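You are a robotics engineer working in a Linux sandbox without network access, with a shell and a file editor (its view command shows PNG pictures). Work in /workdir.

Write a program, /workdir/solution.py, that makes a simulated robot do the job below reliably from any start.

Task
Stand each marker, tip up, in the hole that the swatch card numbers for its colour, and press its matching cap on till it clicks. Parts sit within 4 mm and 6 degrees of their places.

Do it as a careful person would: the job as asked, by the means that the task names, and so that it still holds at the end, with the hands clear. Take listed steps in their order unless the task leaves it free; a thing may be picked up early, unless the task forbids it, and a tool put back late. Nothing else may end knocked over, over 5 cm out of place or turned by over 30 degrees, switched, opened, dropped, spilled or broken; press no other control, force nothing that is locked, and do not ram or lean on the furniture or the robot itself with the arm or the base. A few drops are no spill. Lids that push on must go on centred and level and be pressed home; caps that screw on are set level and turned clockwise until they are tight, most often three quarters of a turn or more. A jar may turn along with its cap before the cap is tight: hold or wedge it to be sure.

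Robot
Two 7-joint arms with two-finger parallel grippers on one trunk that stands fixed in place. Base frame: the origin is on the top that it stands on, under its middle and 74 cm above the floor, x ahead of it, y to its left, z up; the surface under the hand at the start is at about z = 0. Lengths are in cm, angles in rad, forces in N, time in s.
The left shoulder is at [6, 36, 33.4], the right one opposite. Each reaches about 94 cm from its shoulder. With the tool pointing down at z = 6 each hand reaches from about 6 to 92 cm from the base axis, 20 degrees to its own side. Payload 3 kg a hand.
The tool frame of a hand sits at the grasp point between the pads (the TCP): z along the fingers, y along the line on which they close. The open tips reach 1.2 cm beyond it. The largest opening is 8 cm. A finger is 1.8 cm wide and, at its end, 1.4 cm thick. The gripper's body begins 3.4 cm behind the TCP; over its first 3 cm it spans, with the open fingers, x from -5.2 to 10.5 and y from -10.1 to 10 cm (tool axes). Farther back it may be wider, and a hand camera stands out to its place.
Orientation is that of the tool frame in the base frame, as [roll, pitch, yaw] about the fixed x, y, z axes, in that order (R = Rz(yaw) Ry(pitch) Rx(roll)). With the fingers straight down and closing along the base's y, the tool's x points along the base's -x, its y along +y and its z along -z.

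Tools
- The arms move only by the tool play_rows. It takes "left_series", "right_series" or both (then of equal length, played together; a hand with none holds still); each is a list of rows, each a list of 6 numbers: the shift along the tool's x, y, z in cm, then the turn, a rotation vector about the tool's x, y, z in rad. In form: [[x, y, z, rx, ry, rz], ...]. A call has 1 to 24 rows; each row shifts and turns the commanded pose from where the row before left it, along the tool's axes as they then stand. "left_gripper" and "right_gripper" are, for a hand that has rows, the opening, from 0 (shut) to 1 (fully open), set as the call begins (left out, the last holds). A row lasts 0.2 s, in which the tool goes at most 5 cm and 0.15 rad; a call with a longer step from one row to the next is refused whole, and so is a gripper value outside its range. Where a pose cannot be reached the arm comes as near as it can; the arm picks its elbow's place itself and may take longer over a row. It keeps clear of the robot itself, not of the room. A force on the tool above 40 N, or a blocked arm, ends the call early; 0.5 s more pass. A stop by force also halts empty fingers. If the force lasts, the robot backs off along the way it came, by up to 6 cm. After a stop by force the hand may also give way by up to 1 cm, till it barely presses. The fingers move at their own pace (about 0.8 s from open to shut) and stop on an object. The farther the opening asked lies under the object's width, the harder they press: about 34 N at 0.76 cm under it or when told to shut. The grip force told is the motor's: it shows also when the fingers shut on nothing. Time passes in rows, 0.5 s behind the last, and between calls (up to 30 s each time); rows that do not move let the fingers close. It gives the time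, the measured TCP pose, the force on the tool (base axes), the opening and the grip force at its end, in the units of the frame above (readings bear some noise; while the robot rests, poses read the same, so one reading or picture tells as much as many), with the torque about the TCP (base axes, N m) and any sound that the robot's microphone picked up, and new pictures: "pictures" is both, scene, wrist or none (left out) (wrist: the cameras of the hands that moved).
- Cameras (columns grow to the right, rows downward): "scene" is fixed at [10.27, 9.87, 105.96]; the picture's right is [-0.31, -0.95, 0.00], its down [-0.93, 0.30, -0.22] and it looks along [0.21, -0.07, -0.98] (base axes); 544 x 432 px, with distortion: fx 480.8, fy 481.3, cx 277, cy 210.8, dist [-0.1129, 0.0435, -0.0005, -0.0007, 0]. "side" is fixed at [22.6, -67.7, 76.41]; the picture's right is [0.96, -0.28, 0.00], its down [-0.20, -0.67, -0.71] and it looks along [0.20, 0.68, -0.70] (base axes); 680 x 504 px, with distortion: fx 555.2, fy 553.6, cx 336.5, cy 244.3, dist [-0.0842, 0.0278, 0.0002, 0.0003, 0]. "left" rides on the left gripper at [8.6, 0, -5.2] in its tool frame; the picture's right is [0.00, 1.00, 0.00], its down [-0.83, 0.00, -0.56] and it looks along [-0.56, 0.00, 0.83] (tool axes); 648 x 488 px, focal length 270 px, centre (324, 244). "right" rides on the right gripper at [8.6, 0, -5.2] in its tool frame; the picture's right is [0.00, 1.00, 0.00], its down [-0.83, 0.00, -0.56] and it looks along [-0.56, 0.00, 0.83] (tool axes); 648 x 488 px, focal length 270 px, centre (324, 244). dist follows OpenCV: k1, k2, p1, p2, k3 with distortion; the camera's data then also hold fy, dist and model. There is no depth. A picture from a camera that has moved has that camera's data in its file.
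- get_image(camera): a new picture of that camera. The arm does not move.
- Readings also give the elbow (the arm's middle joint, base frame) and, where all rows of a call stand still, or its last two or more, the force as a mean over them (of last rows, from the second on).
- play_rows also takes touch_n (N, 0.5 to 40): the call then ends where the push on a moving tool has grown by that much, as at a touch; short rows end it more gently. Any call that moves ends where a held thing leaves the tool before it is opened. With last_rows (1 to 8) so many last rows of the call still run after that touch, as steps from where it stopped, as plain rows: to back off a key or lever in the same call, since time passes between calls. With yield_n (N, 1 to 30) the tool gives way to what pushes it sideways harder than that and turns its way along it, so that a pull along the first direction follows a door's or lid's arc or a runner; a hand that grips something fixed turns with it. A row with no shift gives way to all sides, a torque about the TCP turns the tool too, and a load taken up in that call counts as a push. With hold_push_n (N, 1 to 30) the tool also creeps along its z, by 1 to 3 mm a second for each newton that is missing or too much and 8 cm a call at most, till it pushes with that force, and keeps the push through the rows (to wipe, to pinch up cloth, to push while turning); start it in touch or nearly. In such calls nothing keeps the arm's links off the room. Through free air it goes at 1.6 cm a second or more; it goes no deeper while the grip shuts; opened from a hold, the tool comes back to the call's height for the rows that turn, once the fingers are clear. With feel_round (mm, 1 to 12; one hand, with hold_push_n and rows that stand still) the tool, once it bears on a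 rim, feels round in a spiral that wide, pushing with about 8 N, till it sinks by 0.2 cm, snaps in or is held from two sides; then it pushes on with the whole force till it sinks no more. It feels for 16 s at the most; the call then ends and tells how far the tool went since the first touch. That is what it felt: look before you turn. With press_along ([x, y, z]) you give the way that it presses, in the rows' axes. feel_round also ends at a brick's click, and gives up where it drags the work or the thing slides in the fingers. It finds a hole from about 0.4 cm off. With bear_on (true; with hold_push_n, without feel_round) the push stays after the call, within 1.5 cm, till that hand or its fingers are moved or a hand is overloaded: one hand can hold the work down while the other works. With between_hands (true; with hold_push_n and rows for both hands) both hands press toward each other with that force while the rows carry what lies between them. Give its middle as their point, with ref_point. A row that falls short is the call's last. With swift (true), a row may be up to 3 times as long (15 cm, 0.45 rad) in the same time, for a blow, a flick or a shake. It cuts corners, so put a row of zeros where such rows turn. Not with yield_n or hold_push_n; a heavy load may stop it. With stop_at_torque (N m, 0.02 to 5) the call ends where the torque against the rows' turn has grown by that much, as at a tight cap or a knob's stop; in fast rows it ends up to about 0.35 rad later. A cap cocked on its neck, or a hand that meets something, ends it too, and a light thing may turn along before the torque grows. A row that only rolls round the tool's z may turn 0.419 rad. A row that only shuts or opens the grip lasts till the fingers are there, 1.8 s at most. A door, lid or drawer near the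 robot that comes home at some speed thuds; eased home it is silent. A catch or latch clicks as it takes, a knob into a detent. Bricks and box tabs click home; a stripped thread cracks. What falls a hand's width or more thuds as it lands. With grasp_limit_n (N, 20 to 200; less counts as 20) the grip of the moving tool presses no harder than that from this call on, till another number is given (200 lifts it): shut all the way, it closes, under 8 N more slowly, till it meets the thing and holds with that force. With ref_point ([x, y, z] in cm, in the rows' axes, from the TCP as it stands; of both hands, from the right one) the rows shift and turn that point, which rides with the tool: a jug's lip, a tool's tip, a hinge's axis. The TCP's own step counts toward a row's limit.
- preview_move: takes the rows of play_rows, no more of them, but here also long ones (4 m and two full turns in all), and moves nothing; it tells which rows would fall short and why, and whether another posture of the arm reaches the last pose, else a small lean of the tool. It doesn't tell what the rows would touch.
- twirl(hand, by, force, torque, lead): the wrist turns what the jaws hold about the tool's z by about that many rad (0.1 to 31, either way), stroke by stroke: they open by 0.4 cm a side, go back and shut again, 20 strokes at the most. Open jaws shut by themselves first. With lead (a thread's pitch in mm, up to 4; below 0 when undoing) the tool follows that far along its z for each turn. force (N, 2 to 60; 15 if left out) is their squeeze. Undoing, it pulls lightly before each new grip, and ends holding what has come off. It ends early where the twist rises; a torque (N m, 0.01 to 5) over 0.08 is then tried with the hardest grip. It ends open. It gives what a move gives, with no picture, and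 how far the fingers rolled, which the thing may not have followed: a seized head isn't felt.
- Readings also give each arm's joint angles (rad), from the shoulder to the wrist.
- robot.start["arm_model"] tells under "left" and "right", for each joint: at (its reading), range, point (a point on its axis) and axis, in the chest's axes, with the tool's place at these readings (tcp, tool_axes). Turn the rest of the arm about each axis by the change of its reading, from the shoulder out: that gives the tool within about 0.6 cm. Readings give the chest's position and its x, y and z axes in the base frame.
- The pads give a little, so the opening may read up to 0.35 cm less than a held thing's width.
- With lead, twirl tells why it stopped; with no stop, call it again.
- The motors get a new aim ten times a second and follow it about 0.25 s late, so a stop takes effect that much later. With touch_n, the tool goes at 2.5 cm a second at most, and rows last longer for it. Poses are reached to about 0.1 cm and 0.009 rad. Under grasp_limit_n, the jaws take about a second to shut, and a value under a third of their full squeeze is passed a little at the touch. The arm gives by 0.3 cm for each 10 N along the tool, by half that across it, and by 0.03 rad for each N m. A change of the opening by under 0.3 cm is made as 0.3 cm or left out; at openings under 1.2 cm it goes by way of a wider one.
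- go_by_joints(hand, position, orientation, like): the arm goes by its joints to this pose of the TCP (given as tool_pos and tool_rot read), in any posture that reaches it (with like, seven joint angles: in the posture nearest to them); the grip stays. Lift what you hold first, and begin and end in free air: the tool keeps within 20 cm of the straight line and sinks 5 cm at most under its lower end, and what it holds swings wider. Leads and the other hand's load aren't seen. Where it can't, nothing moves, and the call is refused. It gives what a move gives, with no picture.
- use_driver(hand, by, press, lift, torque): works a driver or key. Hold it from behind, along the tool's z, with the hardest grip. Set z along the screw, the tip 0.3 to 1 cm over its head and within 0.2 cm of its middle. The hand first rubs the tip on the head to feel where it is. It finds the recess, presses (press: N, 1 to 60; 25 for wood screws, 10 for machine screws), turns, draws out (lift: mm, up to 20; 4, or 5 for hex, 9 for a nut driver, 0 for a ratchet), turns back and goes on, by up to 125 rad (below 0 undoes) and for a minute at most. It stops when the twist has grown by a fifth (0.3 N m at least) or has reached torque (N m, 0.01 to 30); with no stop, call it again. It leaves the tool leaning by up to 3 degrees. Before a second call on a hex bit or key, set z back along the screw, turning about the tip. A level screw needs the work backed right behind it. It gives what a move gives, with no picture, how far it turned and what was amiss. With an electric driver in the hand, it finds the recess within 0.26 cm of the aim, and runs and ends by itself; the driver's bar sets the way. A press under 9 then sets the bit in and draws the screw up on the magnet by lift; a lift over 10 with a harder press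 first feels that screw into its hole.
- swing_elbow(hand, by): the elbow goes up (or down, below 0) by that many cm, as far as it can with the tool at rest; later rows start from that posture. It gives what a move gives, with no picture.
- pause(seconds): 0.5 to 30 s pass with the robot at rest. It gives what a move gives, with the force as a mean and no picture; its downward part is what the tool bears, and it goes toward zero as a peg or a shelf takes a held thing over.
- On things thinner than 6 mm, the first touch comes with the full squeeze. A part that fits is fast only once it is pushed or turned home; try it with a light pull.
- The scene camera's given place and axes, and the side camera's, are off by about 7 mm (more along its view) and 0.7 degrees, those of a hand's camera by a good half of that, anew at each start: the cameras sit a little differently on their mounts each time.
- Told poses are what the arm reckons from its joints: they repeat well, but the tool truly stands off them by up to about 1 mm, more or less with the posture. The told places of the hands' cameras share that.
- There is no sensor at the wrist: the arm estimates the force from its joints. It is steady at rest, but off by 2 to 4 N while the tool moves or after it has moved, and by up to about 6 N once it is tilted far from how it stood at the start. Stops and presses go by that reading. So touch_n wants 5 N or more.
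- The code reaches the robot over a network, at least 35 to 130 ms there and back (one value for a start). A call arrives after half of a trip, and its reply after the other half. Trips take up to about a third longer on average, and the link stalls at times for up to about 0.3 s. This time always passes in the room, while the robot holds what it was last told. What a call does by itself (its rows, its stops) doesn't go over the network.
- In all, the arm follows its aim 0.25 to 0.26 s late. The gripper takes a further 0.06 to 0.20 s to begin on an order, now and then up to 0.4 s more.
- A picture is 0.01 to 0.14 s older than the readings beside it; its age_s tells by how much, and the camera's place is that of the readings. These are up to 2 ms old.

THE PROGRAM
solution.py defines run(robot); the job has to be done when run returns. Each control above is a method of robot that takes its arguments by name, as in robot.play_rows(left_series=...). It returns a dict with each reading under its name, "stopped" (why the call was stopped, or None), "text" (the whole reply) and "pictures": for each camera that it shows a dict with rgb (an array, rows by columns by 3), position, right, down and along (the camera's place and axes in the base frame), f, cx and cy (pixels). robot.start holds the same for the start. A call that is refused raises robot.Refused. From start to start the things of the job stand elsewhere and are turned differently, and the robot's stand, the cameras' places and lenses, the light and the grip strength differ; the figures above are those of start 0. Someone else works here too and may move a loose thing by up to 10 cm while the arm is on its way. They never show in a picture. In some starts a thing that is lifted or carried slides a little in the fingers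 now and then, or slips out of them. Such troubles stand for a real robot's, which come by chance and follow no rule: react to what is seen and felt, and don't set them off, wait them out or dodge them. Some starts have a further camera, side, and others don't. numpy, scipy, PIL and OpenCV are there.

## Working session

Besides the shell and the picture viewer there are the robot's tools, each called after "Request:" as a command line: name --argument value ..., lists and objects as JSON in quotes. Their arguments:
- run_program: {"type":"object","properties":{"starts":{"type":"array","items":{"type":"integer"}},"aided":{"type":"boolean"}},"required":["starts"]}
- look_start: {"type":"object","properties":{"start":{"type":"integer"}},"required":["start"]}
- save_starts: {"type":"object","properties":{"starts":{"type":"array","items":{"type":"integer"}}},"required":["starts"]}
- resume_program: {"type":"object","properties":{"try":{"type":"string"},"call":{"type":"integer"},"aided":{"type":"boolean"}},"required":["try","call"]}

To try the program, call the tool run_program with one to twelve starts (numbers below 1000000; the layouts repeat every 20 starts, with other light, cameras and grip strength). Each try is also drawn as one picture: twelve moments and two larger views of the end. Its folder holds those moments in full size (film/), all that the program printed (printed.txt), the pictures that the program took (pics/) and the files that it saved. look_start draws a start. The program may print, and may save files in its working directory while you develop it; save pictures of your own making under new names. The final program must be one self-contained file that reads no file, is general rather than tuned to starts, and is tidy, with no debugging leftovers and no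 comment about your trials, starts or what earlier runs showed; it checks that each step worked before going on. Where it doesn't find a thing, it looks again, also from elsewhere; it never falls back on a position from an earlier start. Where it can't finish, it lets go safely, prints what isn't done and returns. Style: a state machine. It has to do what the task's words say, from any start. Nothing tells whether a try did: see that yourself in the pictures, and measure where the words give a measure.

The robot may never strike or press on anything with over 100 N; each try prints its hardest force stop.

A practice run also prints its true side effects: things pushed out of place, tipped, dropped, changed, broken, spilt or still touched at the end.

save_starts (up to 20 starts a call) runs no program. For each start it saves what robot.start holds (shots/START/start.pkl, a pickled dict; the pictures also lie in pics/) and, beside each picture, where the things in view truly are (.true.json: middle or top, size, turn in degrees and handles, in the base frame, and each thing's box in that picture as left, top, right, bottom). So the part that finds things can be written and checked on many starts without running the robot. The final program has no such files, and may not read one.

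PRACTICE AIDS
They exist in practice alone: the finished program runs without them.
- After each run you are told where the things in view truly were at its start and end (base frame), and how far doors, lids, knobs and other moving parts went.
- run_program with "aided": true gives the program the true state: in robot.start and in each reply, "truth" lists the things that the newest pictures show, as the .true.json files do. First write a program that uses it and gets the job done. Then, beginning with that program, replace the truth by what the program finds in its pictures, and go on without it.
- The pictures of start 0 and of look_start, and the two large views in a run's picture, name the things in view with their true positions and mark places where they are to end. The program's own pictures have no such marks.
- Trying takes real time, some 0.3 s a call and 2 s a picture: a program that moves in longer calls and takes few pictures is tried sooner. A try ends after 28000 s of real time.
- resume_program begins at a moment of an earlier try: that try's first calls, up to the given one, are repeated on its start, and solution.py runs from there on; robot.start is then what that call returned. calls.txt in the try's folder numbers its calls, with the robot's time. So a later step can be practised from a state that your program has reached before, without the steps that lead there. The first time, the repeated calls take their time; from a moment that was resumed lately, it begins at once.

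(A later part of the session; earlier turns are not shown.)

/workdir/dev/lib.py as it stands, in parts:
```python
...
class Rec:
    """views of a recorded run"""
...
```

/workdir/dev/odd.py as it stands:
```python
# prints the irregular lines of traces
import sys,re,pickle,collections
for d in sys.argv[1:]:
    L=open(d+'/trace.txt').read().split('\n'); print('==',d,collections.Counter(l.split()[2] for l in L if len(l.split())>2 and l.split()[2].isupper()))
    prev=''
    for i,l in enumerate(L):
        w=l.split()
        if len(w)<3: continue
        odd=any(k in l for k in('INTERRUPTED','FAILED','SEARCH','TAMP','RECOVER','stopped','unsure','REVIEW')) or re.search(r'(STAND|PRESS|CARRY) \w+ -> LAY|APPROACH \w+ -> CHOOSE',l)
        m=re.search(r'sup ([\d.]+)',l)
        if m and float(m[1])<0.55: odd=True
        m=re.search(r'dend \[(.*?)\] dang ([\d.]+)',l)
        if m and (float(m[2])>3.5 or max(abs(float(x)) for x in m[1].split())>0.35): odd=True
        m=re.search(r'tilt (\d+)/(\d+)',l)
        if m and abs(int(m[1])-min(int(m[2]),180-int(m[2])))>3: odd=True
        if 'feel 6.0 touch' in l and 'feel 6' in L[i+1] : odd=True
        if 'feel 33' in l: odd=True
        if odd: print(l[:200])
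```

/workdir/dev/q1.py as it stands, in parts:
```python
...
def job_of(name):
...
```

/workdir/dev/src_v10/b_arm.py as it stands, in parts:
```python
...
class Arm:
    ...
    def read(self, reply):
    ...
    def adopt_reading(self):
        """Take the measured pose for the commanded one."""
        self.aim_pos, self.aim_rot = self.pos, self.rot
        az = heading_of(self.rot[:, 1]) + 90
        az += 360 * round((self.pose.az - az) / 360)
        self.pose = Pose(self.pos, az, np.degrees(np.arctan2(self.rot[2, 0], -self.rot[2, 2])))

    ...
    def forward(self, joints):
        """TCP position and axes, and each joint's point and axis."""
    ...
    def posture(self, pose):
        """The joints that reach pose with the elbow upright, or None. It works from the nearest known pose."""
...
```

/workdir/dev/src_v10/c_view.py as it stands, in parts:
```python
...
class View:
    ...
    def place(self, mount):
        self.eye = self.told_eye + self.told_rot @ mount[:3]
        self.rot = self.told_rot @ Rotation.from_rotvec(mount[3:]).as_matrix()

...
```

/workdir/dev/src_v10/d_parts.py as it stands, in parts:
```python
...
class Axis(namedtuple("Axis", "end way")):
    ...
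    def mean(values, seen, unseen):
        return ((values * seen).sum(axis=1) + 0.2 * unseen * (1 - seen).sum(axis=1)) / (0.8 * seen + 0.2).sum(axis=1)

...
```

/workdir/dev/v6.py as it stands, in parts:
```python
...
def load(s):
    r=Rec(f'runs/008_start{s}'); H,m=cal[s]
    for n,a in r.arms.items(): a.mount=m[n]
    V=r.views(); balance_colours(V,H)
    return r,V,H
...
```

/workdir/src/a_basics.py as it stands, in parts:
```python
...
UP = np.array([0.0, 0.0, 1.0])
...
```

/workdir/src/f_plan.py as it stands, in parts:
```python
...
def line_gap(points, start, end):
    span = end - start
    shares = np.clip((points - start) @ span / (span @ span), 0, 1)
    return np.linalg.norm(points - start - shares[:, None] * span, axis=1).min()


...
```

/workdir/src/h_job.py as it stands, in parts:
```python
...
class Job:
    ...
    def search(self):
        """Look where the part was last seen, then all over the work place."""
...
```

```bash
cd /workdir; python3 dev/odd.py runs/011_start{35,37,38,43,48,56} | grep -v -E "CHOOSE \w+ -> (SEARCH|REVIEW)|SEARCH m(red|blue)|RECOVER|INTERRUPTED|^ 4[5-9].*viol" | cut -c1-170; grep -h "feel 20\|feel 33" runs/01[01]_*/trace.txt | awk '{print $4,$5,$NF=="click"}' | sort | uniq -c; sed -n '/CHOOSE cteal/,/PICK cteal/p' runs/011_start31/trace.txt | cut -c1-260
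```

```text
== runs/011_start35 Counter({'CHOOSE': 26, 'APPROACH': 23, 'PICK': 22, 'CARRY': 16, 'CONFIRM': 16, 'STAND': 8, 'PRESS': 8, 'LAY_DOWN': 5, 'SEARCH': 4, 'SURVEY': 1, 'REVIE
  57    77 SURVEY - -> CHOOSE unsure ['mred', 'mblue', 'cyellow'] worst [27.18  4.48  5.3 ] cpu 43
 144   272     fit_held mviolet sup 0.51 dend [ 0.04 -0.05 -0.04] dang 0.9 err [ 0.04 -0.05  0.03] tilt 1/0
 146   274     fit_held mviolet sup 0.50 dend [ 0.02 -0.    0.03] dang 0.1 err [ 0.03 -0.    0.05] tilt 1/1
 192   357     fit_held cred sup 0.81 dend [-0.16  0.07  0.13] dang 4.2 err [-0.14 -0.06  0.05] tilt 4/1
 194   359     fit_held cred sup 0.88 dend [-0.12  0.06  0.08] dang 3.1 err [-0.09 -0.05  0.09] tilt 1/5
 196   363     feel 6.0 touch left [ 0.07 -0.    1.03] F [-1.5 -0.8  1.8]  
 199   366     feel 6.0 touch left [0.   0.07 1.01] F [-2.1 -0.1  2.5]  
 205   376     feel 33 touch left [ 0.01 -0.03  1.59] F [-2.6 -2.2  4.3] click 
 301   551     feel 6.0 touch left [ 0.35 -0.5   1.67] F [1.3 0.2 1.4]  stopped in row 11 (left hand): the arm was blocked (forearm on something outside); the commanded p
 311   570     fit_resting corange sup 0.07 moved [-0.74 -1.22 -0.  ] like 0.03 err [-0.18  2.52  0.  ] tilt 90/90
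 311   570 APPROACH corange -> SEARCH  cpu 0
 316   576 SEARCH corange -> CHOOSE sure True flat True at [38.65 -9.91  1.8 ] err [-0.05 -0.01  0.  ] tilt 90/90 cpu 1
 459   839     feel 6.0 touch left [0.2 0.1 0.4] F [ 0.2 -0.8 -0.9]  stopped in row 12 (right hand): the arm was blocked (forearm on something outside); the commanded pos
 461   842 PICK cteal -> SEARCH w 2.91  cpu 0
 472   860 SEARCH cteal -> CHOOSE sure True flat True at [44.47  9.4   1.8 ] err [-0.03  0.    0.  ] tilt 90/90 cpu 1
 492   898     feel 6.0 touch left [-0.02  0.04  0.81] F [-4.2  5.2  5.1]  
 520   945     feel 6.0 touch left [-0.02 -0.06  0.89] F [-0.5  1.   1.2]  
 538   973     fit_held cgreen sup 0.74 dend [-0.42 -0.03  0.44] dang 13.5 err [0.1  0.   0.07] tilt 14/1
 540   975     fit_standing mgreen sup 0.50 end [29.68  2.08  1.76] top [29.62  1.92 16.06] err [-0.05 -0.    0.01] tilt 1/0
 588  1062 REVIEW cyellow -> DONE  cpu 0
== runs/011_start37 Counter({'CHOOSE': 25, 'APPROACH': 22, 'PICK': 21, 'CARRY': 16, 'CONFIRM': 16, 'STAND': 8, 'PRESS': 8, 'LAY_DOWN': 5, 'SEARCH': 2, 'SURVEY': 1, 'REVIE
  52    71 SURVEY - -> CHOOSE unsure ['mred', 'mblue', 'cviolet'] worst [32.18 -5.48  5.3 ] cpu 41
 225   424     fit_held cviolet sup 0.76 dend [-0.13 -0.03  0.18] dang 5.8 err [ 0.05  0.04 -0.1 ] tilt 6/1
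 285   525     fit_held corange sup 0.96 dend [-0.2   0.01  0.12] dang 4.7 err [-0.09  0.02  0.06] tilt 3/2
 398   726     fit_standing mgreen sup 0.48 end [34.69 -7.9   1.73] top [34.71 -7.87 16.03] err [-0.1   0.01 -0.02] tilt 0/0
 471   859 APPROACH cteal -> CHOOSE  cpu 0
 531   964 REVIEW cyellow -> DONE  cpu 0
== runs/011_start38 Counter({'CHOOSE': 25, 'APPROACH': 21, 'PICK': 21, 'CARRY': 16, 'CONFIRM': 16, 'STAND': 8, 'PRESS': 8, 'LAY_DOWN': 5, 'SEARCH': 3, 'SURVEY': 1, 'REVIE
  59    76 SURVEY - -> CHOOSE unsure ['mred', 'mblue', 'cred', 'cviolet', 'cyellow', 'cteal'] worst [27.19 -0.49  5.29] cpu 43
  94   169 SEARCH cred -> CHOOSE sure True flat False at [35.49 34.34  1.3 ] err [-0.01  0.04 -0.2 ] tilt 70/114 cpu 1
 240   428     feel 6.0 touch left [-0.09 -0.03  0.83] F [0.6 1.2 1.4]  
 273   487     fit_held cred sup 0.99 dend [ 0.24  0.12 -0.2 ] dang 4.1 err [ 0.22 -0.11 -0.12] tilt 4/0
 277   493     feel 6.0 touch left [ 0.02 -0.1   0.89] F [-0.6  1.   0.9]  
 523   942     feel 6.0 touch left [-0.01 -0.01  0.9 ] F [-0.6  0.8  0. ]  
 534   956 REVIEW cgreen -> DONE  cpu 0
== runs/011_start43 Counter({'CHOOSE': 27, 'APPROACH': 23, 'PICK': 22, 'CARRY': 16, 'CONFIRM': 16, 'STAND': 8, 'PRESS': 8, 'LAY_DOWN': 6, 'SEARCH': 4, 'SURVEY': 1, 'REVIE
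  57    79 SURVEY - -> CHOOSE unsure ['mred', 'mblue', 'cpink', 'cteal'] worst [32.16  4.5   5.28] cpu 42
  88   170 SEARCH cpink -> CHOOSE sure True flat True at [46.94  5.13  1.78] err [ 0.04 -0.07 -0.02] tilt 90/90 cpu 1
 470   883     fit_standing mgreen sup 0.49 end [34.67  2.1   1.75] top [34.61  2.09 16.05] err [-0.06 -0.   -0.  ] tilt 0/0
 485   911     fit_resting cteal sup 0.15 moved [-1.04 -0.02 -0.  ] like 0.00 err [ 0.26  2.93 -0.02] tilt 90/90
 485   911 APPROACH cteal -> SEARCH  cpu 0
 490   919 SEARCH cteal -> CHOOSE sure True flat True at [45.03 -0.67  1.78] err [-0.07  0.13 -0.02] tilt 90/90 cpu 0
 552  1033     fit_held cyellow sup 0.96 dend [ 0.31  0.04 -0.21] dang 4.1 err [ 0.07  0.04 -0.06] tilt 4/0
 554  1037     feel 6.0 touch left [0.08 0.04 0.88] F [0.1 0.5 3. ]  
 567  1059 REVIEW cyellow -> DONE  cpu 0
== runs/011_start48 Counter({'CHOOSE': 22, 'APPROACH': 19, 'PICK': 19, 'CARRY': 16, 'CONFIRM': 16, 'STAND': 8, 'PRESS': 8, 'LAY_DOWN': 3, 'SEARCH': 2, 'SURVEY': 1, 'REVIE
  57    74 SURVEY - -> CHOOSE unsure ['mred', 'mblue', 'cviolet'] worst [27.22 -0.47  5.33] cpu 41
 198   363     feel 33 touch left [0.11 0.06 1.45] F [1.3 0.3 5.2] click 
 251   450     fit_held cred sup 1.00 dend [ 0.24 -0.01 -0.19] dang 3.7 err [0.15 0.02 0.  ] tilt 4/0
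 424   751     fit_standing mgreen sup 0.54 end [29.71 -2.86  1.85] top [29.72 -2.79 16.15] err [0.02 0.07 0.1 ] tilt 0/0
 429   761     feel 33 touch left [ 0.18 -0.19  1.53] F [-0.6 -0.3  5.3] click 
 496   880 REVIEW cyellow -> DONE  cpu 0
== runs/011_start56 Counter({'CHOOSE': 26, 'APPROACH': 17, 'PICK': 17, 'CARRY': 14, 'CONFIRM': 14, 'STAND': 7, 'PRESS': 7, 'SEARCH': 6, 'LAY_DOWN': 3, 'REVIEW': 3, 'SURVE
  59    78 SURVEY - -> CHOOSE unsure ['mred', 'mblue', 'cviolet'] worst [27.16 -0.48  5.27] cpu 43
 203   378     fit_held cred sup 0.92 dend [ 0.22  0.09 -0.2 ] dang 3.7 err [ 0.2  -0.05 -0.09] tilt 4/0
 382   723     fit_standing mgreen sup 0.48 end [29.66 -2.89  1.71] top [29.66 -2.96 16.01] err [-0.14 -0.03 -0.04] tilt 0/0
 414   790     fit_resting cblue sup 0.67 moved [-0.06  0.03  0.  ] like 0.51 err [-0.09  0.07 -0.02] tilt 85/90
 502   974 SEARCH cviolet -> CHOOSE sure True flat True at [41.2   3.74  1.77] err [-0.1   0.04 -0.03] tilt 90/90 cpu 1
 506   989 REVIEW mviolet -> DONE  cpu 0
      1 20 free 0
      6 20 touch 0
    115 20 touch 1
      1 33 free 0
      1 33 free 1
      2 33 touch 0
      3 33 touch 1
 397   719 CHOOSE cteal -> APPROACH left (50.2,-10.8,2.7 az158 t-15) open 5.8 st 2.3 RELAY cpu 1
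 403   730     fit_resting cteal sup 0.97 moved [-0.02 -0.17  0.  ] like 1.00 err [-0.15 -0.04  0.01] tilt 90/90
 403   730 APPROACH cteal -> PICK  cpu 0
 405   734     feel 6.0 touch left [-0.03 -0.01  1.37] F [-1.5  0.   0.7]  stopped in row 9 (left hand): the arm was blocked (forearm on something outside); the commanded pose is now the measured one
 407   736 PICK cteal -> SEARCH w 5.81  cpu 0
 419   757 CHOOSE cteal -> APPROACH right (50.3,-10.8,2.7 az338 t25) open 5.8 st 2.3 RELAY cpu 1
 422   764     fit_resting cteal sup 1.00 moved [ 0.03 -0.02 -0.  ] like 0.96 err [-0.    0.04  0.01] tilt 90/90
 422   764 APPROACH cteal -> PICK  cpu 0
 424   768     feel 6.0 free left [0.02 0.06 0.02] F [-0.6 -0.6  0.1]  
 426   771 PICK cteal -> LAY_DOWN w 4.56  cpu 0
 432   785 CHOOSE cteal -> APPROACH left (44.0,3.6,2.8 az135 t38) open 2.5 st 3.3  cpu 0
 440   800     fit_resting cteal sup 0.89 moved [0.22 0.15 0.  ] like 1.00 err [-0.07 -0.04  0.01] tilt 90/90
 440   800 APPROACH cteal -> PICK  cpu 0
 442   804     feel 6.0 free left [ 0.04 -0.08  0.04] F [-1.7  0.7  0. ]  
 444   806 PICK cteal -> CARRY w 1.33  cpu 0
```

```bash
cd /workdir; cat src/d_parts.py; cat dev/show.py
```

```text
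# ---------------------------------------------------------------- markers and caps in pictures

class Colour(namedtuple("Colour", "hue saturation")):
    def match(self, rgb, spread=8.5):
        """From 0 to 1: how well these pixels fit the colour."""
        hue, saturation = hue_and_saturation(rgb)
        near = np.exp(-(hue_gap(hue, self.hue) / spread) ** 4)
        return near * ramp(saturation, 0.4 * self.saturation, 0.68 * self.saturation)

    def as_seen(self, rgb):
        """The colour as these pixels of a part show it, since shade tints it."""
        own = rgb[self.match(rgb, 26) > 0.5]
        if len(own) < 3:
            return self
        hue, saturation = hue_and_saturation(own)
        return Colour(self.hue + np.median(hue_gap(hue, self.hue)), np.median(saturation))


def neutral(rgb):
    return 1 - ramp(hue_and_saturation(rgb)[1], 0.14, 0.28)


class Axis(namedtuple("Axis", "end way")):
    """Where a part is: the end that goes down (a marker's tail, a cap's mouth) and the way to its other end."""

    def at(self, station):
        return self.end + np.asarray(station)[..., None] * self.way

    def in_frame(self, pos, rot):
        return Axis((self.end - pos) @ rot, self.way @ rot)

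    def from_frame(self, pos, rot):
        return Axis(pos + rot @ self.end, rot @ self.way)


# sides: (station, radius, kind of edge, section) along the outline.  rims: (station, radius, kind, +1 where it
# faces the far end).  skin, white, around: (station, sideways) of spots that show its colour, are white, are off it.
Shape = namedtuple("Shape", "name length radius profile sides rims skin white around anchor turn_step")
PAINT, WHITE, STEP = range(3)
SECTIONS = 3


def marker_shape(hidden=0.0):
    """A marker, without what lies below the hidden station."""
    profile = np.array([(0, 0.45), (0.2, 0.58), (2.95, 0.58), (3.0, 0.66), (10.7, 0.66), (10.75, 0.48), (12.1, 0.48),
                        (12.95, 0.32), (13.0, 0.24), (14.3, 0.04)])
    stations = [*np.arange(0.4, 2.8, 0.3), *np.arange(3.4, 10.5, 0.7), *np.arange(11.0, 12.9, 0.3), 13.25, 13.5, 13.75]
    sides = [(s, np.interp(s, *profile.T), PAINT, np.searchsorted((3, 10.7), s)) for s in stations]
    rims = [(0.0, 0.45, PAINT, -1), (2.97, 0.6, STEP, -1), (10.72, 0.6, STEP, 1), (12.95, 0.29, STEP, 1)]
    skin = [*product((0.4, 1.0, 1.7, 2.4), (-0.35, 0, 0.35)), *product((11.1, 11.7, 12.3), (-0.2, 0.2)), (12.7, 0)]
    around = [*product((0.5, 2, 4, 7, 10), (-1.15, 1.15)), *product((13.2, 13.7), (-0.65, 0.65)),
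              *product((-0.5, -0.9, 14.8), (-0.3, 0.3))]
    sides, rims, skin, around = ([spot for spot in spots if not hidden or spot[0] > hidden] for spots in (sides, rims, skin, around))
    return Shape("marker", 14.3, 0.62, profile, np.array(sides), rims, np.array(skin), None, np.array(around), 1.5, 3.0)


def cap_shape():
    profile = np.array([(0, 0.7), (4.6, 0.7)])
    sides = [(s, 0.7, WHITE, 0) for s in np.arange(0.25, 1.6, 0.25)] + [(s, 0.7, PAINT, 1) for s in np.arange(2.1, 4.4, 0.25)]
    rims = [(0.0, 0.69, WHITE, -1), (1.8, 0.7, PAINT, -1), (4.57, 0.55, PAINT, 1)]
    skin = [*product((2.2, 2.7, 3.2, 3.7, 4.2), (-0.4, 0, 0.4))]
    white = [*product((0.4, 0.9, 1.4), (-0.35, 0, 0.35))]
    around = [*product((2.2, 3.2, 4.2), (-1.15, 1.15)), *product((5.15, 5.5), (-0.3, 0.3))]
    return Shape("cap", 4.6, 0.7, profile, np.array(sides), rims, np.array(skin), np.array(white), np.array(around), 3.2, 10.0)


MARKER, MARKER_IN_HOLE, CAP = marker_shape(), marker_shape(HOLE_DEPTH + 1), cap_shape()


def look_at(view, spots, ends, ways):
    """The colours at these spots of a shape, for each of its axes, and which of them the view shows."""
    ends, ways = np.atleast_2d(ends), np.atleast_2d(ways)
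    sideways = unit(np.cross(ways, view.eye - ends))
    uv = view.project(ends[:, None] + spots[:, :1] * ways[:, None] + spots[:, 1:] * sideways[:, None])
    return sample(view.rgb, uv), sample(view.unblocked, uv)


def likeness(view, shape, colour, ends, ways):
    """From 0 to 1 for each of these axes: how much the picture looks as if the part were there."""
    def mean(values, seen, unseen):
        return ((values * seen).sum(axis=1) + 0.2 * unseen * (1 - seen).sum(axis=1)) / (0.8 * seen + 0.2).sum(axis=1)

    skin, skin_seen = look_at(view, shape.skin, ends, ways)
    around, around_seen = look_at(view, shape.around, ends, ways)
    score = mean(colour.match(skin), skin_seen, 0) * (1 - mean(colour.match(around), around_seen, 0.3)) ** 2
    if shape.white is not None:
        white, white_seen = look_at(view, shape.white, ends, ways)
        shade = np.median(skin.min(axis=-1), axis=1)[:, None] + 15
        bright = ramp(white.mean(axis=-1), shade, 1.35 * np.maximum(shade, np.median(around.mean(axis=-1), axis=1)[:, None]))
        score *= 0.1 + 0.9 * mean(neutral(white) * (0.4 + 0.6 * bright), white_seen, 0)
    return score


def search_picture(view, shape, colour, grid):
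    """The best guess at a lying part whose coloured end is at one of these points: (likeness, axis)."""
    seeds = grid[(colour.match(view.colours(grid)) > 0.5) & view.shows(grid)]
    if not len(seeds):
        return 0.0, None
    seeds = seeds[::1 + len(seeds) // 400]
    ways = np.tile(direction(np.arange(0, 360, shape.turn_step)), (len(seeds), 1))
    ends = np.repeat(seeds, len(ways) // len(seeds), axis=0) - shape.anchor * ways
    scores = likeness(view, shape, colour, ends, ways)
    best = scores.argmax()
    return scores[best], Axis(ends[best], ways[best])


def outline(view, shape, axis):
    """The edges that a part shows: stations, offsets from its axis, kinds, sections and outward normals in the picture."""
    to_eye = view.eye - axis.end
    eye_station = to_eye @ axis.way
    facing = to_eye - eye_station * axis.way
    distance, facing = max(np.linalg.norm(facing), 1.0), unit(facing)
    beside = np.cross(axis.way, facing)
    edges = []
    for (station, radius, kind, section), side in product(shape.sides, (1, -1)):
        lean = radius / distance
        offset = radius * (lean * facing + side * np.sqrt(1 - lean ** 2) * beside)
        edges.append((station, offset, kind, int(section), axis.way, side * beside))
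    for (station, radius, kind, faces), angle in product(shape.rims, np.radians([-45, -22, 0, 22, 45])):
        end_on = kind == PAINT and min(station, shape.length - station) < 0.2 and (eye_station - station) * faces > 0
        front = -facing if end_on else facing
        offset = radius * (np.cos(angle) * front + np.sin(angle) * beside)
        edges.append((station, offset, kind, -1, np.cos(angle) * beside - np.sin(angle) * front, faces * axis.way))
    stations, offsets, kinds, sections, tangents, outwards = map(np.array, zip(*edges))
    points = axis.at(stations) + offsets
    uv = view.project(points)
    normals = unit(view.project(points + 0.01 * tangents) - uv)[:, ::-1] * [1, -1]
    normals *= np.sign(((view.project(points + 0.01 * outwards) - uv) * normals).sum(axis=1))[:, None]
    seen = view.shows(points)
    return stations[seen], offsets[seen], kinds[seen], sections[seen], normals[seen]


def palette(view, shape, colour, axis):
    """A part's colour in this view, and the brightness of its white band."""
    skin, seen = look_at(view, shape.skin, *axis)
    white = 255.0 if shape.white is None else np.quantile(look_at(view, shape.white, *axis)[0].mean(axis=-1), 0.6)
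    return colour.as_seen(skin[seen > 0.5]), white + 1


def trace_edges(view, colour, white, uv, normals, kinds, reach):
    """Look along each normal for the edge that belongs there: its place and a weight from 0 to 1."""
    steps = np.arange(-reach - 4, reach + 4.1, 0.5)
    line = uv[:, None] + steps[:, None] * normals[:, None]
    along = normals[:, None, ::-1] * [1, -1]
    rgb = sum(sample(view.rgb, line + k * along) for k in (-1.2, 0, 1.2)) / 3
    tone = np.sqrt(rgb + 4)
    change = np.linalg.norm(tone[:, 2:] - tone[:, :-2], axis=-1)[:, 7:-7]
    light = rgb.mean(axis=-1) / white
    band = (1 - ramp(hue_and_saturation(rgb)[1], 0.22, 0.36)) * ramp(light, 0.5, 0.7) * ramp(light, 1.7, 1.4)
    own = np.where((kinds == WHITE)[:, None], band, colour.match(rgb, 11))
    own = cv2.blur(own.astype(np.float32), (5, 1))
    inside, outside = np.maximum(own[:, 3:-13], own[:, :-16]), own[:, 13:-3]
    jump = np.abs(np.log((light[:, :-16] + 0.02) / (light[:, 16:] + 0.02)))
    gate = np.choose(kinds.astype(int)[:, None], [np.maximum(inside - outside, 0), inside, inside * ramp(jump, 0.95, 0.7)])
    score = change * gate * np.exp(-0.5 * (steps[8:-8] / (reach + 1)) ** 2)
    rows, best = np.arange(len(uv)), score[:, 1:-1].argmax(axis=1) + 1
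    for _ in range(2):
        best = np.clip(best + np.argmax([change[rows, best + k] for k in (-1, 0, 1)], axis=0) - 1, 1, change.shape[1] - 2)
    before, peak, after = (change[rows, best + k] for k in (-1, 0, 1))
    fine = np.clip(0.5 * (after - before) / np.maximum(2 * peak - before - after, 1e-3), -0.5, 0.5)
    return uv + (steps[8:-8][best] + 0.5 * fine)[:, None] * normals, ramp(score.max(axis=1), 0.1, 0.6)


def fit_outline(views, shape, colour, axis, beliefs, doubt):
    """Fit a part's outline to the views, from a guess that is within doubt cm.

    A belief (station, way, value, tolerance) says where a point of its axis lies along some way.
    Gives the axis and the share of the outline that the pictures bear out.
    """
    support, extras = 0.0, 3 + SECTIONS
    for share in (1.0, 0.6, 0.3, 0.12, 0.0, 0.0):
        traces = []
        for view in views:
            stations, offsets, kinds, sections, normals = outline(view, shape, axis)
            if len(stations) < 6:
                continue
            scale = view.focal / np.linalg.norm(axis.at(shape.length / 2) - view.eye)
            uv, reach = view.project(axis.at(stations) + offsets), np.ceil(2 + share * doubt * scale)
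            found, weights = trace_edges(view, *palette(view, shape, colour, axis), uv, normals, kinds, reach)
            # Each view may sit a little off, and blur, facets and gleams make its edges look a little wide or narrow.
            biases = np.column_stack([normals, kinds != STEP, sections[:, None] == np.arange(SECTIONS)])
            biases *= [*[0.04 * scale if len(views) > 1 else 0.01] * 2, 0.35, *[0.04 * scale] * SECTIONS]
            traces.append((view, stations, offsets, normals, found, biases, weights, kinds))
        if not traces:
            return axis, 0.0
        start = axis
        swings = np.linalg.svd(start.way[None])[2][1:]

        def moved(x):
            return Axis(start.end + x[:3], unit(start.way + x[3:5] @ swings / shape.length))

        def errors(x):
            trial = moved(x)
            misses = [((view.project(trial.at(stations) + offsets) - found) * normals).sum(axis=1) + biases @ extra
                      for (view, stations, offsets, normals, found, biases, *_), extra in zip(traces, x[5:].reshape(-1, extras))]
            doubts = [(trial.at(station) @ way - value) / tolerance for station, way, value, tolerance in beliefs]
            return np.concatenate([*misses, x[:5] / 20, x[5:], doubts])

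        x = np.zeros(5 + extras * len(traces))
        strength, kinds = (np.concatenate([trace[i] for trace in traces]) for i in (6, 7))
        error, count = errors(x), len(strength)
        slopes = np.array([errors(x + step) - error for step in 1e-3 * np.eye(len(x))]).T / 1e-3
        for spread in np.geomspace(1.5 * reach - 2, 0.8, 8):
            weights = np.ones(len(error))
            weights[:count] = np.sqrt(strength) / (1 + (error[:count] / spread) ** 2) / 0.9
            x -= np.linalg.lstsq(slopes * weights[:, None], error * weights, rcond=None)[0]
            error = errors(x)
        axis = moved(x)
        borne_out = np.minimum(2 * strength, 1) * (np.abs(error[:count]) < 1.3)
        support = float(np.average(borne_out, weights=np.where(kinds == STEP, 0.3, 1)))
    return axis, support
# usage: show.py run cols scale call...   (call numbers as in trace.txt)
import sys,pickle,glob,os
sys.path.insert(0,'/workdir/dev'); from mont import mont
import cv2
d='runs/'+sys.argv[1]; log=pickle.load(open(d+'/log.pkl','rb')); ids=[i for i,l in enumerate(log) if l[0]=='get_image']
fs=sorted((f for f in glob.glob(d+'/pics/*.png') if not os.path.basename(f).startswith('000_')),key=lambda f:int(os.path.basename(f).split('_')[0]))
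ims=[]
for c in sys.argv[4:]:
    im=cv2.imread(fs[ids.index(int(c))]); cv2.putText(im,c,(5,22),0,0.8,(0,255,255),2); ims.append(im)
mont(ims,'dev/m1.png',int(sys.argv[2]),float(sys.argv[3]))
```

```bash
cd /workdir; export OMP_NUM_THREADS=1; grep -l "was blocked" runs/*/trace.txt; cat > dev/q2.py <<'E'
exec(open('/workdir/dev/lib.py').read())
for d in sorted(glob.glob('runs/0*/log.pkl')):
    r=Rec(os.path.dirname(d))
    for i,l in enumerate(r.log):
        s=l[2].get('stopped')
        if s and ('blocked' in s or 'force' in s and 'asked' not in s):
            n='left' if 'left hand' in s else 'right'; a=r.arms[n]; a.read(l[2]); a.adopt_reading()
            print(d,i,l[2]['t'],s[:90]); print('   joints',a.joints,'pose',a.pose); print(a.forward(a.joints)[2][2:])
E
python3 dev/q2.py; sed -n '/^ 29[0-9].*CHOOSE/,/^ 305/p' runs/011_start35/trace.txt | cut -c1-150 | head -20
```

```text
runs/009_start22/trace.txt
runs/011_start31/trace.txt
runs/011_start35/trace.txtTraceback (most recent call last):
  File "/workdir/dev/q2.py", line 3, in <module>
    r=Rec(os.path.dirname(d))
  File "<string>", line 10, in __init__
KeyError: 2
```

View /workdir/start0/pics/000_side.png

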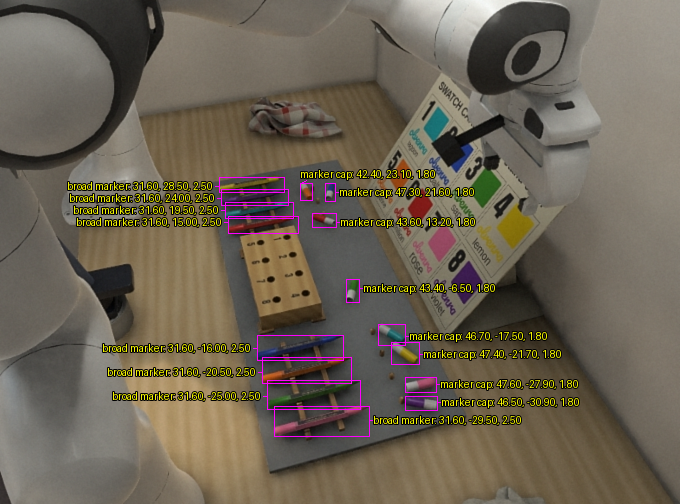

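```bash
cd /workdir; export OMP_NUM_THREADS=1; cat > dev/q2.py <<'E'
exec(open('/workdir/dev/q1.py').read().split("if __name__")[0])
for d in ['009_start22','011_start31','011_start35']:
    r,j=job_of(d); C=j.place.card; print(d,'card',C.middle,C.right,C.up,C.half_width,C.half_height)
    for i,l in enumerate(r.log):
        s=l[2].get('stopped')
        if s and ('blocked' in s):
            n='left' if 'left hand' in s else 'right'; a=r.arms[n]; a.read(l[2]); a.adopt_reading()
            print(d,i,l[2]['t'],s[:90]); print('   joints',a.joints,'plan',a.posture(a.pose),'pose',a.pose); pts,ax=a.forward(a.joints)[2:]; print(np.c_[pts,ax][3:])
            print('   gap',line_gap(j.place.points,pts[3],pts[5]),line_gap(j.place.points,pts[5],pts[6]), 'card frame',(pts[3:]-C.middle)@np.array([C.right,C.up,np.cross(C.right,C.up)]).T)
E
python3 dev/q2.py; grep -B8 "was blocked" runs/011_start35/trace.txt | cut -c1-150 
```

```text
009_start22 card [56.88 -0.5  14.33] [-0. -1.  0.] [ 0.49 -0.    0.87] 21.341417137258574 16.222029912405205
009_start22 1012 1738.9 stopped in row 8 (left hand): the arm was blocked (forearm on something outside); the comm
   joints [ 0.81  0.44 -0.01  2.46 -0.49  0.18 -1.74] plan [ 0.8   0.44  0.    2.45 -0.5   0.2  -1.74] pose Pose(pos=array([37.52,  0.23,  2.89]), az=6.4596637377004384, tilt=np.float64(6.818576694072516))
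[[20.53 20.92 58.49  0.72  0.7   0.  ]
 [32.58  8.6  23.2  -0.17  0.17  0.97]
 [32.58  8.6  23.2   0.95  0.28  0.12]
 [36.33  0.19 12.84 -0.12 -0.    0.99]]
   gap 17.969108229959428 8.906857084080126 card frame [[-21.34  20.5   53.43]
 [ -9.04  -4.27  25.54]
 [ -9.04  -4.27  25.54]
 [ -0.65 -11.42  17.15]]
009_start22 1791 3065.3 stopped in row 8 (right hand): the arm was blocked (forearm on something outside); the com
   joints [ 0.76  0.59  0.02  2.15 -0.93  0.16  1.31] plan [ 0.78  0.59  0.    2.15 -0.91  0.16  1.29] pose Pose(pos=array([44.72,  8.34,  4.32]), az=201.52768506546772, tilt=np.float64(-18.90798894909154))
[[ 23.62 -19.12  55.13  -0.7    0.72   0.01]
 [ 39.69  -3.01  23.13   0.28   0.28  -0.92]
 [ 39.69  -3.01  23.13  -0.95  -0.09  -0.31]
 [ 41.83   7.02  13.81   0.3    0.12  -0.95]]
   gap 18.888290610041622 12.460161737413774 card frame [[18.7  19.14 49.01]
 [ 2.54 -0.81 19.29]
 [ 2.54 -0.81 19.29]
 [-7.49 -7.87 12.86]]
011_start31 card [61.78 -0.55 14.48] [-0.01 -1.    0.  ] [ 0.5  -0.    0.86] 21.249796042413607 16.13718583207876
011_start31 405 733.9 stopped in row 9 (left hand): the arm was blocked (forearm on something outside); the comm
   joints [ 0.99  0.69 -0.17  1.99 -0.05  0.23  0.53] plan [ 0.8   0.69  0.    1.97 -0.4   0.26  0.78] pose Pose(pos=array([ 50.12, -10.95,   4.02]), az=157.25327922205054, tilt=np.float64(-15.011512411737193))
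[[21.62 14.6  52.47  0.76  0.65  0.11]
 [40.11 -1.91 21.99 -0.36  0.28  0.89]
 [40.11 -1.91 21.99  0.78  0.61  0.13]
 [47.74 -9.9  13.63 -0.24  0.1   0.97]]
   gap 17.023283926624828 11.273393208866759 card frame [[-14.91  12.64  53.88]
 [  1.48  -4.39  22.51]
 [  1.48  -4.39  22.51]
 [  9.43  -7.76  11.67]]
011_start35 card [57.67  3.03 14.23] [ 0.01 -1.    0.  ] [0.5  0.   0.87] 21.48363759196731 16.270450789337744
011_start35 301 551.0 stopped in row 11 (left hand): the arm was blocked (forearm on something outside); the com
   joints [ 0.94  0.51 -0.07  2.26 -0.72  0.25 -1.57] plan [ 0.87  0.51  0.    2.25 -0.78  0.29 -1.53] pose Pose(pos=array([39.87, -6.83,  4.33]), az=0.052473263394517744, tilt=np.float64(15.185142301445513))
[[19.84 18.16 57.02  0.77  0.64  0.03]
 [34.45  2.23 24.23 -0.25  0.26  0.93]
 [34.45  2.23 24.23  0.96  0.    0.26]
 [37.25 -6.72 14.03 -0.26  0.01  0.96]]
   gap 19.123137483230263 10.393271445271305 card frame [[-15.37  18.15  54.1 ]
 [  0.65  -2.97  25.11]
 [  0.65  -2.97  25.11]
 [  9.62 -10.42  17.63]]
011_start35 459 839.3 stopped in row 12 (right hand): the arm was blocked (forearm on something outside); the co
   joints [ 0.93  0.7   0.07  1.9  -0.88  0.82 -0.78] plan [ 0.98  0.7   0.    1.9  -0.83  0.8  -0.81] pose Pose(pos=array([44.31,  9.9 ,  3.14]), az=320.9804416149133, tilt=np.float64(32.20063213137729))
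[[ 21.57 -14.46  52.38  -0.83   0.56   0.04]
 [ 35.83   8.69  24.02   0.26   0.45  -0.85]
 [ 35.83   8.69  24.02  -0.91  -0.18  -0.38]
 [ 40.06  13.27  11.66   0.42  -0.33  -0.85]]
   gap 19.161256061204774 10.472440857520708 card frame [[ 17.26  14.9   50.45]
 [ -5.79  -2.44  23.78]
 [ -5.79  -2.44  23.78]
 [-10.35 -11.01  13.9 ]]
 283   518 PRESS cviolet -> CONFIRM w 2.29 click cpu 0
 284   518     fit_standing cviolet sup 1.00 end [24.77 -2.77 12.47] top [24.82 -2.77 17.07] err [ 0.1  -0.07 -0.03] tilt 1/0
 284   518 CONFIRM cviolet -> CHOOSE  cpu 0
 284   518 CHOOSE corange -> APPROACH left (46.6,42.1,1.6 az147 t15) open 2.5 st 3.4 RELAY cpu 0
 290   530     fit_resting corange sup 1.00 moved [-0.06 -0.03  0.  ] like 0.59 err [ 0.02 -0.05  0.  ] tilt 90/90
 290   530 APPROACH corange -> PICK  cpu 0
 292   534     feel 6.0 free left [ 0.07 -0.03  0.03] F [-3.3  0.9  0.4]  
 294   536 PICK corange -> LAY_DOWN w 1.29  cpu 0
 301   551     feel 6.0 touch left [ 0.35 -0.5   1.67] F [1.3 0.2 1.4]  stopped in row 11 (left hand): the arm was blocked (forearm on something outsi
--
 444   810     fit_held myellow sup 0.83 dend [0.05 0.04 0.09] dang 0.3 err [0.02 0.01 0.01] tilt 0/0
 446   816     feel 6.0 touch left [ 0.03 -0.01  0.34] F [-1.2  0.6  2.6]  
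 448   819 STAND myellow -> CONFIRM w 2.34  cpu 0
 449   819     fit_standing myellow sup 0.90 end [29.67 -2.85  1.79] top [29.72 -2.81 16.09] err [-0.1  -0.03  0.04] tilt 0/0
 449   819 CONFIRM myellow -> CHOOSE  cpu 0
 449   819 CHOOSE cteal -> APPROACH right (44.1,9.8,2.7 az322 t32) open 2.9 st 2.8  cpu 0
 457   835     fit_resting cteal sup 1.00 moved [ 0.01 -0.01  0.  ] like 0.99 err [-0.06  0.03 -0.  ] tilt 90/90
 457   835 APPROACH cteal -> PICK  cpu 0
 459   839     feel 6.0 touch left [0.2 0.1 0.4] F [ 0.2 -0.8 -0.9]  stopped in row 12 (right hand): the arm was blocked (forearm on something outside
```

```bash
cd /workdir; export OMP_NUM_THREADS=1; cat > dev/q2.py <<'E'
exec(open('/workdir/dev/q1.py').read().split("if __name__")[0])
for d in ['009_start22','011_start31','011_start35']:
    r,j=job_of(d)
    for i,l in enumerate(r.log):
        s=l[2].get('stopped')
        if s and ('blocked' in s):
            n='left' if 'left hand' in s else 'right'; a=r.arms[n]; a.read(l[2]); a.adopt_reading()
            pts,ax=a.forward(a.joints)[2:]; b=-a.side*ax[5]; f=ax[4]*np.sign(ax[4]@(pts[3]-pts[5])); F=np.array([b,f,np.cross(b,f)])
            T=[]
            for k in range(i,0,-1):
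                for t in r.log[k][2].get('truth') or []:
                    if 'marker' in t['name'] and t['centre'][2]>8: T.append(np.array(t['centre'])+(7.15 if 'broad' in t['name'] else 2.3)*UP)
                if i-k>60: break
            T=np.unique(np.round(T,0),axis=0); L=(T-pts[5])@F.T; o=np.argsort(np.linalg.norm(L-[8,0,0],axis=1))[:2]
            print(d,i,n,T[o].tolist(),L[o].round(1).tolist())
E
python3 dev/q2.py
```

```text
009_start22 1012 left [[25.0, 2.0, 22.0], [25.0, 2.0, 21.0]] [[9.2, -1.0, -4.0], [9.3, -2.0, -3.8]]
009_start22 1791 right [[30.0, -3.0, 16.0], [30.0, -8.0, 17.0]] [[11.4, -3.9, -0.1], [11.5, -1.5, -4.6]]
011_start31 405 left [[35.0, -8.0, 21.0], [35.0, -8.0, 20.0]] [[7.8, -0.7, -1.5], [8.0, -1.6, -1.1]]
011_start35 301 left [[25.0, 2.0, 22.0], [25.0, 2.0, 18.0]] [[9.7, 0.3, -0.3], [10.8, -3.5, 0.7]]
011_start35 459 right [[30.0, 12.0, 20.0], [30.0, 7.0, 16.0]] [[6.2, -3.4, 3.3], [8.6, -4.5, -2.5]]
```

```bash
cd /workdir; cat > dev/q3.py <<'E'
import re,glob,numpy as np
np.set_printoptions(precision=2,suppress=True,linewidth=200)
for kind in 'cm':
  R=[]
  for f in sorted(glob.glob('runs/01[01]*/trace.txt')):
    L=open(f).read().split('\n')
    for i,l in enumerate(L):
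        m=re.search(r'^ *(\d+).*fit_held (%s\w+) sup ([\d.]+) dend \[(.*?)\] dang ([\d.]+) err \[(.*?)\] tilt (\d+)/(\d+)'%kind,l)
        if m and 'CARRY' in L[i+1]:
            t=int(m[8]); t=min(t,180-t); R.append((f[5:16],m[1],m[2],float(m[3]),np.array(m[4].split(),float),float(m[5]),np.array(m[6].split(),float),int(m[7]),t))
  print(kind,len(R),'true tilt hist',np.bincount([r[-1] for r in R]),'fit',np.bincount([r[-2] for r in R]))
  print(' err rms',np.sqrt(np.mean([r[6]**2 for r in R],0)))
  for r in R:
    if r[-1]>=3 or r[-2]>=4 or np.abs(r[4]).max()>0.3: print('  ',*r)
E
python3 dev/q3.py
```

```text
c 121 true tilt hist [79 38  4] fit [62 39  7  5  5  0  1  0  0  0  0  1  0  0  1]
 err rms [0.1  0.05 0.07]
   010_start39 510 cblue 0.93 [ 0.34 -0.02 -0.09] 3.1 [ 0.12  0.05 -0.16] 3 0
   011_start21 528 cyellow 0.71 [-0.46  0.06  0.63] 11.4 [-0.24  0.09 -0.03] 11 0
   011_start27 223 corange 0.95 [ 0.01 -0.01  0.19] 4.8 [ 0.07  0.04 -0.07] 4 0
   011_start35 192 cred 0.81 [-0.16  0.07  0.13] 4.2 [-0.14 -0.06  0.05] 4 1
   011_start35 488 cteal 0.82 [ 0.34 -0.05 -0.05] 3.5 [ 0.18  0.04 -0.19] 3 1
   011_start35 538 cgreen 0.74 [-0.42 -0.03  0.44] 13.5 [0.1  0.   0.07] 14 1
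   011_start37 225 cviolet 0.76 [-0.13 -0.03  0.18] 5.8 [ 0.05  0.04 -0.1 ] 6 1
   011_start38 273 cred 0.99 [ 0.24  0.12 -0.2 ] 4.1 [ 0.22 -0.11 -0.12] 4 0
   011_start48 251 cred 1.0 [ 0.24 -0.01 -0.19] 3.7 [0.15 0.02 0.  ] 4 0
   011_start56 203 cred 0.92 [ 0.22  0.09 -0.2 ] 3.7 [ 0.2  -0.05 -0.09] 4 0
m 119 true tilt hist [82 36  0  1] fit [60 55  3  1]
 err rms [0.08 0.04 0.05]
   011_start29 353 mblue 0.68 [-0.13 -0.03  0.64] 2.9 [ 0.06  0.05 -0.04] 3 3
   011_start31 132 morange 0.88 [-0.07 -0.17  0.36] 1.6 [-0.12  0.02 -0.03] 1 1
```

```bash
cd /workdir; ls dev | tr '\n' ' '; cat dev/b10.py; cat src/c_view.py | head -90; python3 - <<'E'
import pickle
L=pickle.load(open('runs/011_start34/log.pkl','rb'))
for i in (213,215,229,237,284): print(i,L[i][0],[t for t in L[i][2].get('truth',[]) if abs(t['centre'][1]+7.7)<1.5 and t['centre'][2]>8])
E
```

```text
b1.py b10.py b11.py b2.py b3.py b4.py b5.py b6.py b7.py b8.py b9.py base.py bench.py build.sh cal8.pkl cal_009_start20.pkl cal_009_start22.pkl cal_009_start23.pkl cal_009_start24.pkl cal_010_start20.pkl cal_010_start26.pkl cal_010_start39.pkl e0.npy e1.py e2.py e3.py e4.py e5.py h1.pkl h2.pkl job_009_start22.pkl job_011_start31.pkl job_011_start35.pkl job_011_start56.pkl kin.py lib.py m1.png m2.png m_held.png m_slid.png m_stand.png mont.py o1.txt o2.txt odd.py p1.py p2.py p3.py p4.py q1.py q2.py q3.py rec.py s1.py scenes0.png scenes12.png scenes18.png scenes6.png show.py src_v10 src_v9 t1.py t2.py t3.py t4.py t5.py t6.py trace.py v1.py v2.py v3.py v4.py v5.py v6.py v7.py # stayed against slid fits, nominal and simulated slides
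exec(open('/workdir/dev/bench.py').read())
import inspect
src=open('src/g_find.py').read(); src=src[src.index('def fit_held'):].replace('def fit_held','def all_held').replace("if support < 0.9 else ()","")
src=src[:src.index('    return max(')]+'    return (stayed,support),max(fits,key=lambda f:f[1])\n'; exec(src)
rng=np.random.default_rng(1); out=[]
for name in sys.argv[2:]:
    r=load_run(name)
    for i,kind,n,line in r.fits:
        if kind!='fit_held': continue
        p=r.parts[n]; L=p.shape.length/2; v=r.view(i); t=nearest(v,p.shape,v.tool_pos); c=np.array(t['centre']); st=v.tool_pos[2]-c[2]+L
        if t['tilt']>2: continue
        for mode in('nom','slid'):
            g=Axis(c-L*UP+rng.normal(0,.05,3),UP); sw=sl=0
            if mode=='slid':
                k=rng.integers(3); sw=np.radians(rng.uniform(2,12)*rng.choice([-1,1]))*(k!=0); sl=rng.uniform(.2,1.0)*rng.choice([-1,1])*(k!=1); w=np.array([np.sin(sw),0,np.cos(sw)])
                g=Axis(g.at(st)-(st+sl)*w,w)
            g=g.in_frame(v.tool_pos,v.tool_rot); g=Axis(g.end*[1,0,1],unit(g.way*[1,0,1]))
            R=all_held(p,v,g); e=[np.linalg.norm((a.from_frame(v.tool_pos,v.tool_rot).end-(c-L*UP))[:2]) for a,_ in R]
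            out.append((name,i,n,mode,np.degrees(sw),sl,R[0][1],R[1][1],*e))
pickle.dump(out,open(sys.argv[1],'wb'))

# ---------------------------------------------------------------- pictures

def box_corners(low, high):
    return np.array(list(product(*zip(low, high))), float)


def finger_boxes(opening):
    """One finger as boxes (low and high corner) in the tool frame, from tip to root."""
    half = opening / 2
    return [((-0.9, half, -0.8), (0.9, half + 1.45, 1.2)),
            ((-0.95, half + 0.2, -1.6), (0.95, half + 2.1, -0.8)),
            ((-1.05, half + 0.6, -3.4), (1.05, half + 2.7, -1.6))]


def sample(image, uv):
    """The image, interpolated at these pixel places."""
    flat = np.asarray(uv, np.float32).reshape(-1, 2)
    rows = np.resize(flat, (len(flat) // 1024 + 1, 1024, 2))
    values = cv2.remap(image, rows, None, cv2.INTER_LINEAR, borderMode=cv2.BORDER_REPLICATE)
    return values.reshape(-1, *image.shape[2:])[:len(flat)].reshape(*uv.shape[:-1], *image.shape[2:])


def plane_grid(centre, half_u, half_v, cell, u=(1, 0, 0), v=(0, 1, 0)):
    """Points of a rectangle round centre; rows run along u, columns along v."""
    a = np.arange(-round(half_u / cell), round(half_u / cell) + 1) * cell
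    b = np.arange(-round(half_v / cell), round(half_v / cell) + 1) * cell
    return centre + a[:, None, None] * np.asarray(u) + b[None, :, None] * np.asarray(v)


def blobs(mask, least):
    """The pixel indices of each connected patch of the mask that has so many pixels."""
    count, labels, stats, _ = cv2.connectedComponentsWithStats(mask.astype(np.uint8))
    return [np.nonzero(labels == i) for i in range(1, count) if stats[i, cv2.CC_STAT_AREA] >= least]


def disc(radius):
    size = 2 * int(round(radius)) + 1
    return cv2.getStructuringElement(cv2.MORPH_ELLIPSE, (size, size))


class View:
    """A picture from a hand camera, with the place that it was taken from."""

    def __init__(self, arm):
        picture = arm.picture()
        self.arm = arm
        self.raw = cv2.GaussianBlur(np.asarray(picture["rgb"], np.float32), (0, 0), 0.6)
        self.told_eye = np.array(picture["position"], float)
        axes = np.column_stack([picture["right"], picture["down"], picture["along"]])
        self.told_rot = Rotation.from_matrix(axes).as_matrix()
        self.focal = picture["f"]
        self.middle = np.array([picture["cx"], picture["cy"]]) - 0.5
        self.tool_pos, self.tool_rot, self.opening = arm.pos, arm.rot, arm.width
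        self.calibrate()

    def place(self, mount):
        self.eye = self.told_eye + self.told_rot @ mount[:3]
        self.rot = self.told_rot @ Rotation.from_rotvec(mount[3:]).as_matrix()

    def calibrate(self):
        """Apply what is known of the camera by now."""
        self.place(self.arm.mount)
        self.rgb = self.raw * self.arm.gains.astype(np.float32)
        fingers = np.zeros(self.raw.shape[:2], np.uint8)
        for (low, high), side in product(finger_boxes(self.opening), (1, -1)):
            corners = self.tool_pos + (box_corners(low, high) * [1, side, 1]) @ self.tool_rot.T
            cv2.fillConvexPoly(fingers, cv2.convexHull(self.project(corners).astype(np.int32)), 1)
        fingers[-26:] = 1
        self.unblocked = 1 - cv2.dilate(fingers, disc(3)).astype(np.float32)
        self.unblocked[:2] = self.unblocked[:, :2] = self.unblocked[:, -2:] = 0

    def project(self, points):
        local = (points - self.eye) @ self.rot
        return self.middle + self.focal * local[..., :2] / np.maximum(local[..., 2:], 0.05)

    def rays(self, uv):
        flat = (uv - self.middle) / self.focal
        return unit(np.concatenate([flat, np.ones_like(flat[..., :1])], axis=-1) @ self.rot.T)

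    def at_height(self, uv, z):
        rays = self.rays(uv)
        return self.eye + rays * (z - self.eye[2]) / np.minimum(rays[..., 2:], -1e-3)

    def shows(self, points):
        """Which of these points are in the picture and not behind the fingers."""
        return sample(self.unblocked, self.project(points)) > 0.99

    def colours(self, points):
        return sample(self.rgb, self.project(points))
213 get_image [{'name': 'broad marker', 'centre': [24.7, -7.7, 8.9], 'size': [1.4, 1.2, 14.3], 'yaw': -90.0, 'tilt': 0, 'foot_top_z': [1.7, 16.0]}, {'name': 'marker cap', 'centre': [24.7, -7.7, 24.2], 'size': [1.4, 1.4, 4.6], 'yaw': 16.0, 'tilt': 0, 'foot_top_z': [21.9, 26.5]}]
215 get_image [{'name': 'broad marker', 'centre': [24.7, -7.7, 8.9], 'size': [1.4, 1.2, 14.3], 'yaw': -90.0, 'tilt': 0, 'foot_top_z': [1.7, 16.0]}, {'name': 'marker cap', 'centre': [24.7, -7.7, 20.0], 'size': [1.4, 1.4, 4.6], 'yaw': 16.0, 'tilt': 1, 'foot_top_z': [17.7, 22.3]}]
229 get_image [{'name': 'broad marker', 'centre': [25.2, -7.7, 8.9], 'size': [1.4, 1.2, 14.3], 'yaw': -90.0, 'tilt': 5, 'foot_top_z': [1.7, 16.0]}, {'name': 'marker cap', 'centre': [24.3, -7.8, 21.3], 'size': [1.4, 1.4, 4.6], 'yaw': 16.0, 'tilt': 8, 'foot_top_z': [18.9, 23.7]}]
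237 get_image [{'name': 'broad marker', 'centre': [25.2, -7.7, 8.9], 'size': [1.4, 1.2, 14.3], 'yaw': -90.0, 'tilt': 5, 'foot_top_z': [1.7, 16.0]}]
284 get_image [{'name': 'broad marker', 'centre': [25.2, -7.7, 8.9], 'size': [1.4, 1.2, 14.3], 'yaw': -90.0, 'tilt': 5, 'foot_top_z': [1.7, 16.0]}, {'name': 'marker cap', 'centre': [24.6, -7.7, 20.0], 'size': [1.4, 1.4, 4.6], 'yaw': -165.0, 'tilt': 0, 'foot_top_z': [17.7, 22.3]}]
```

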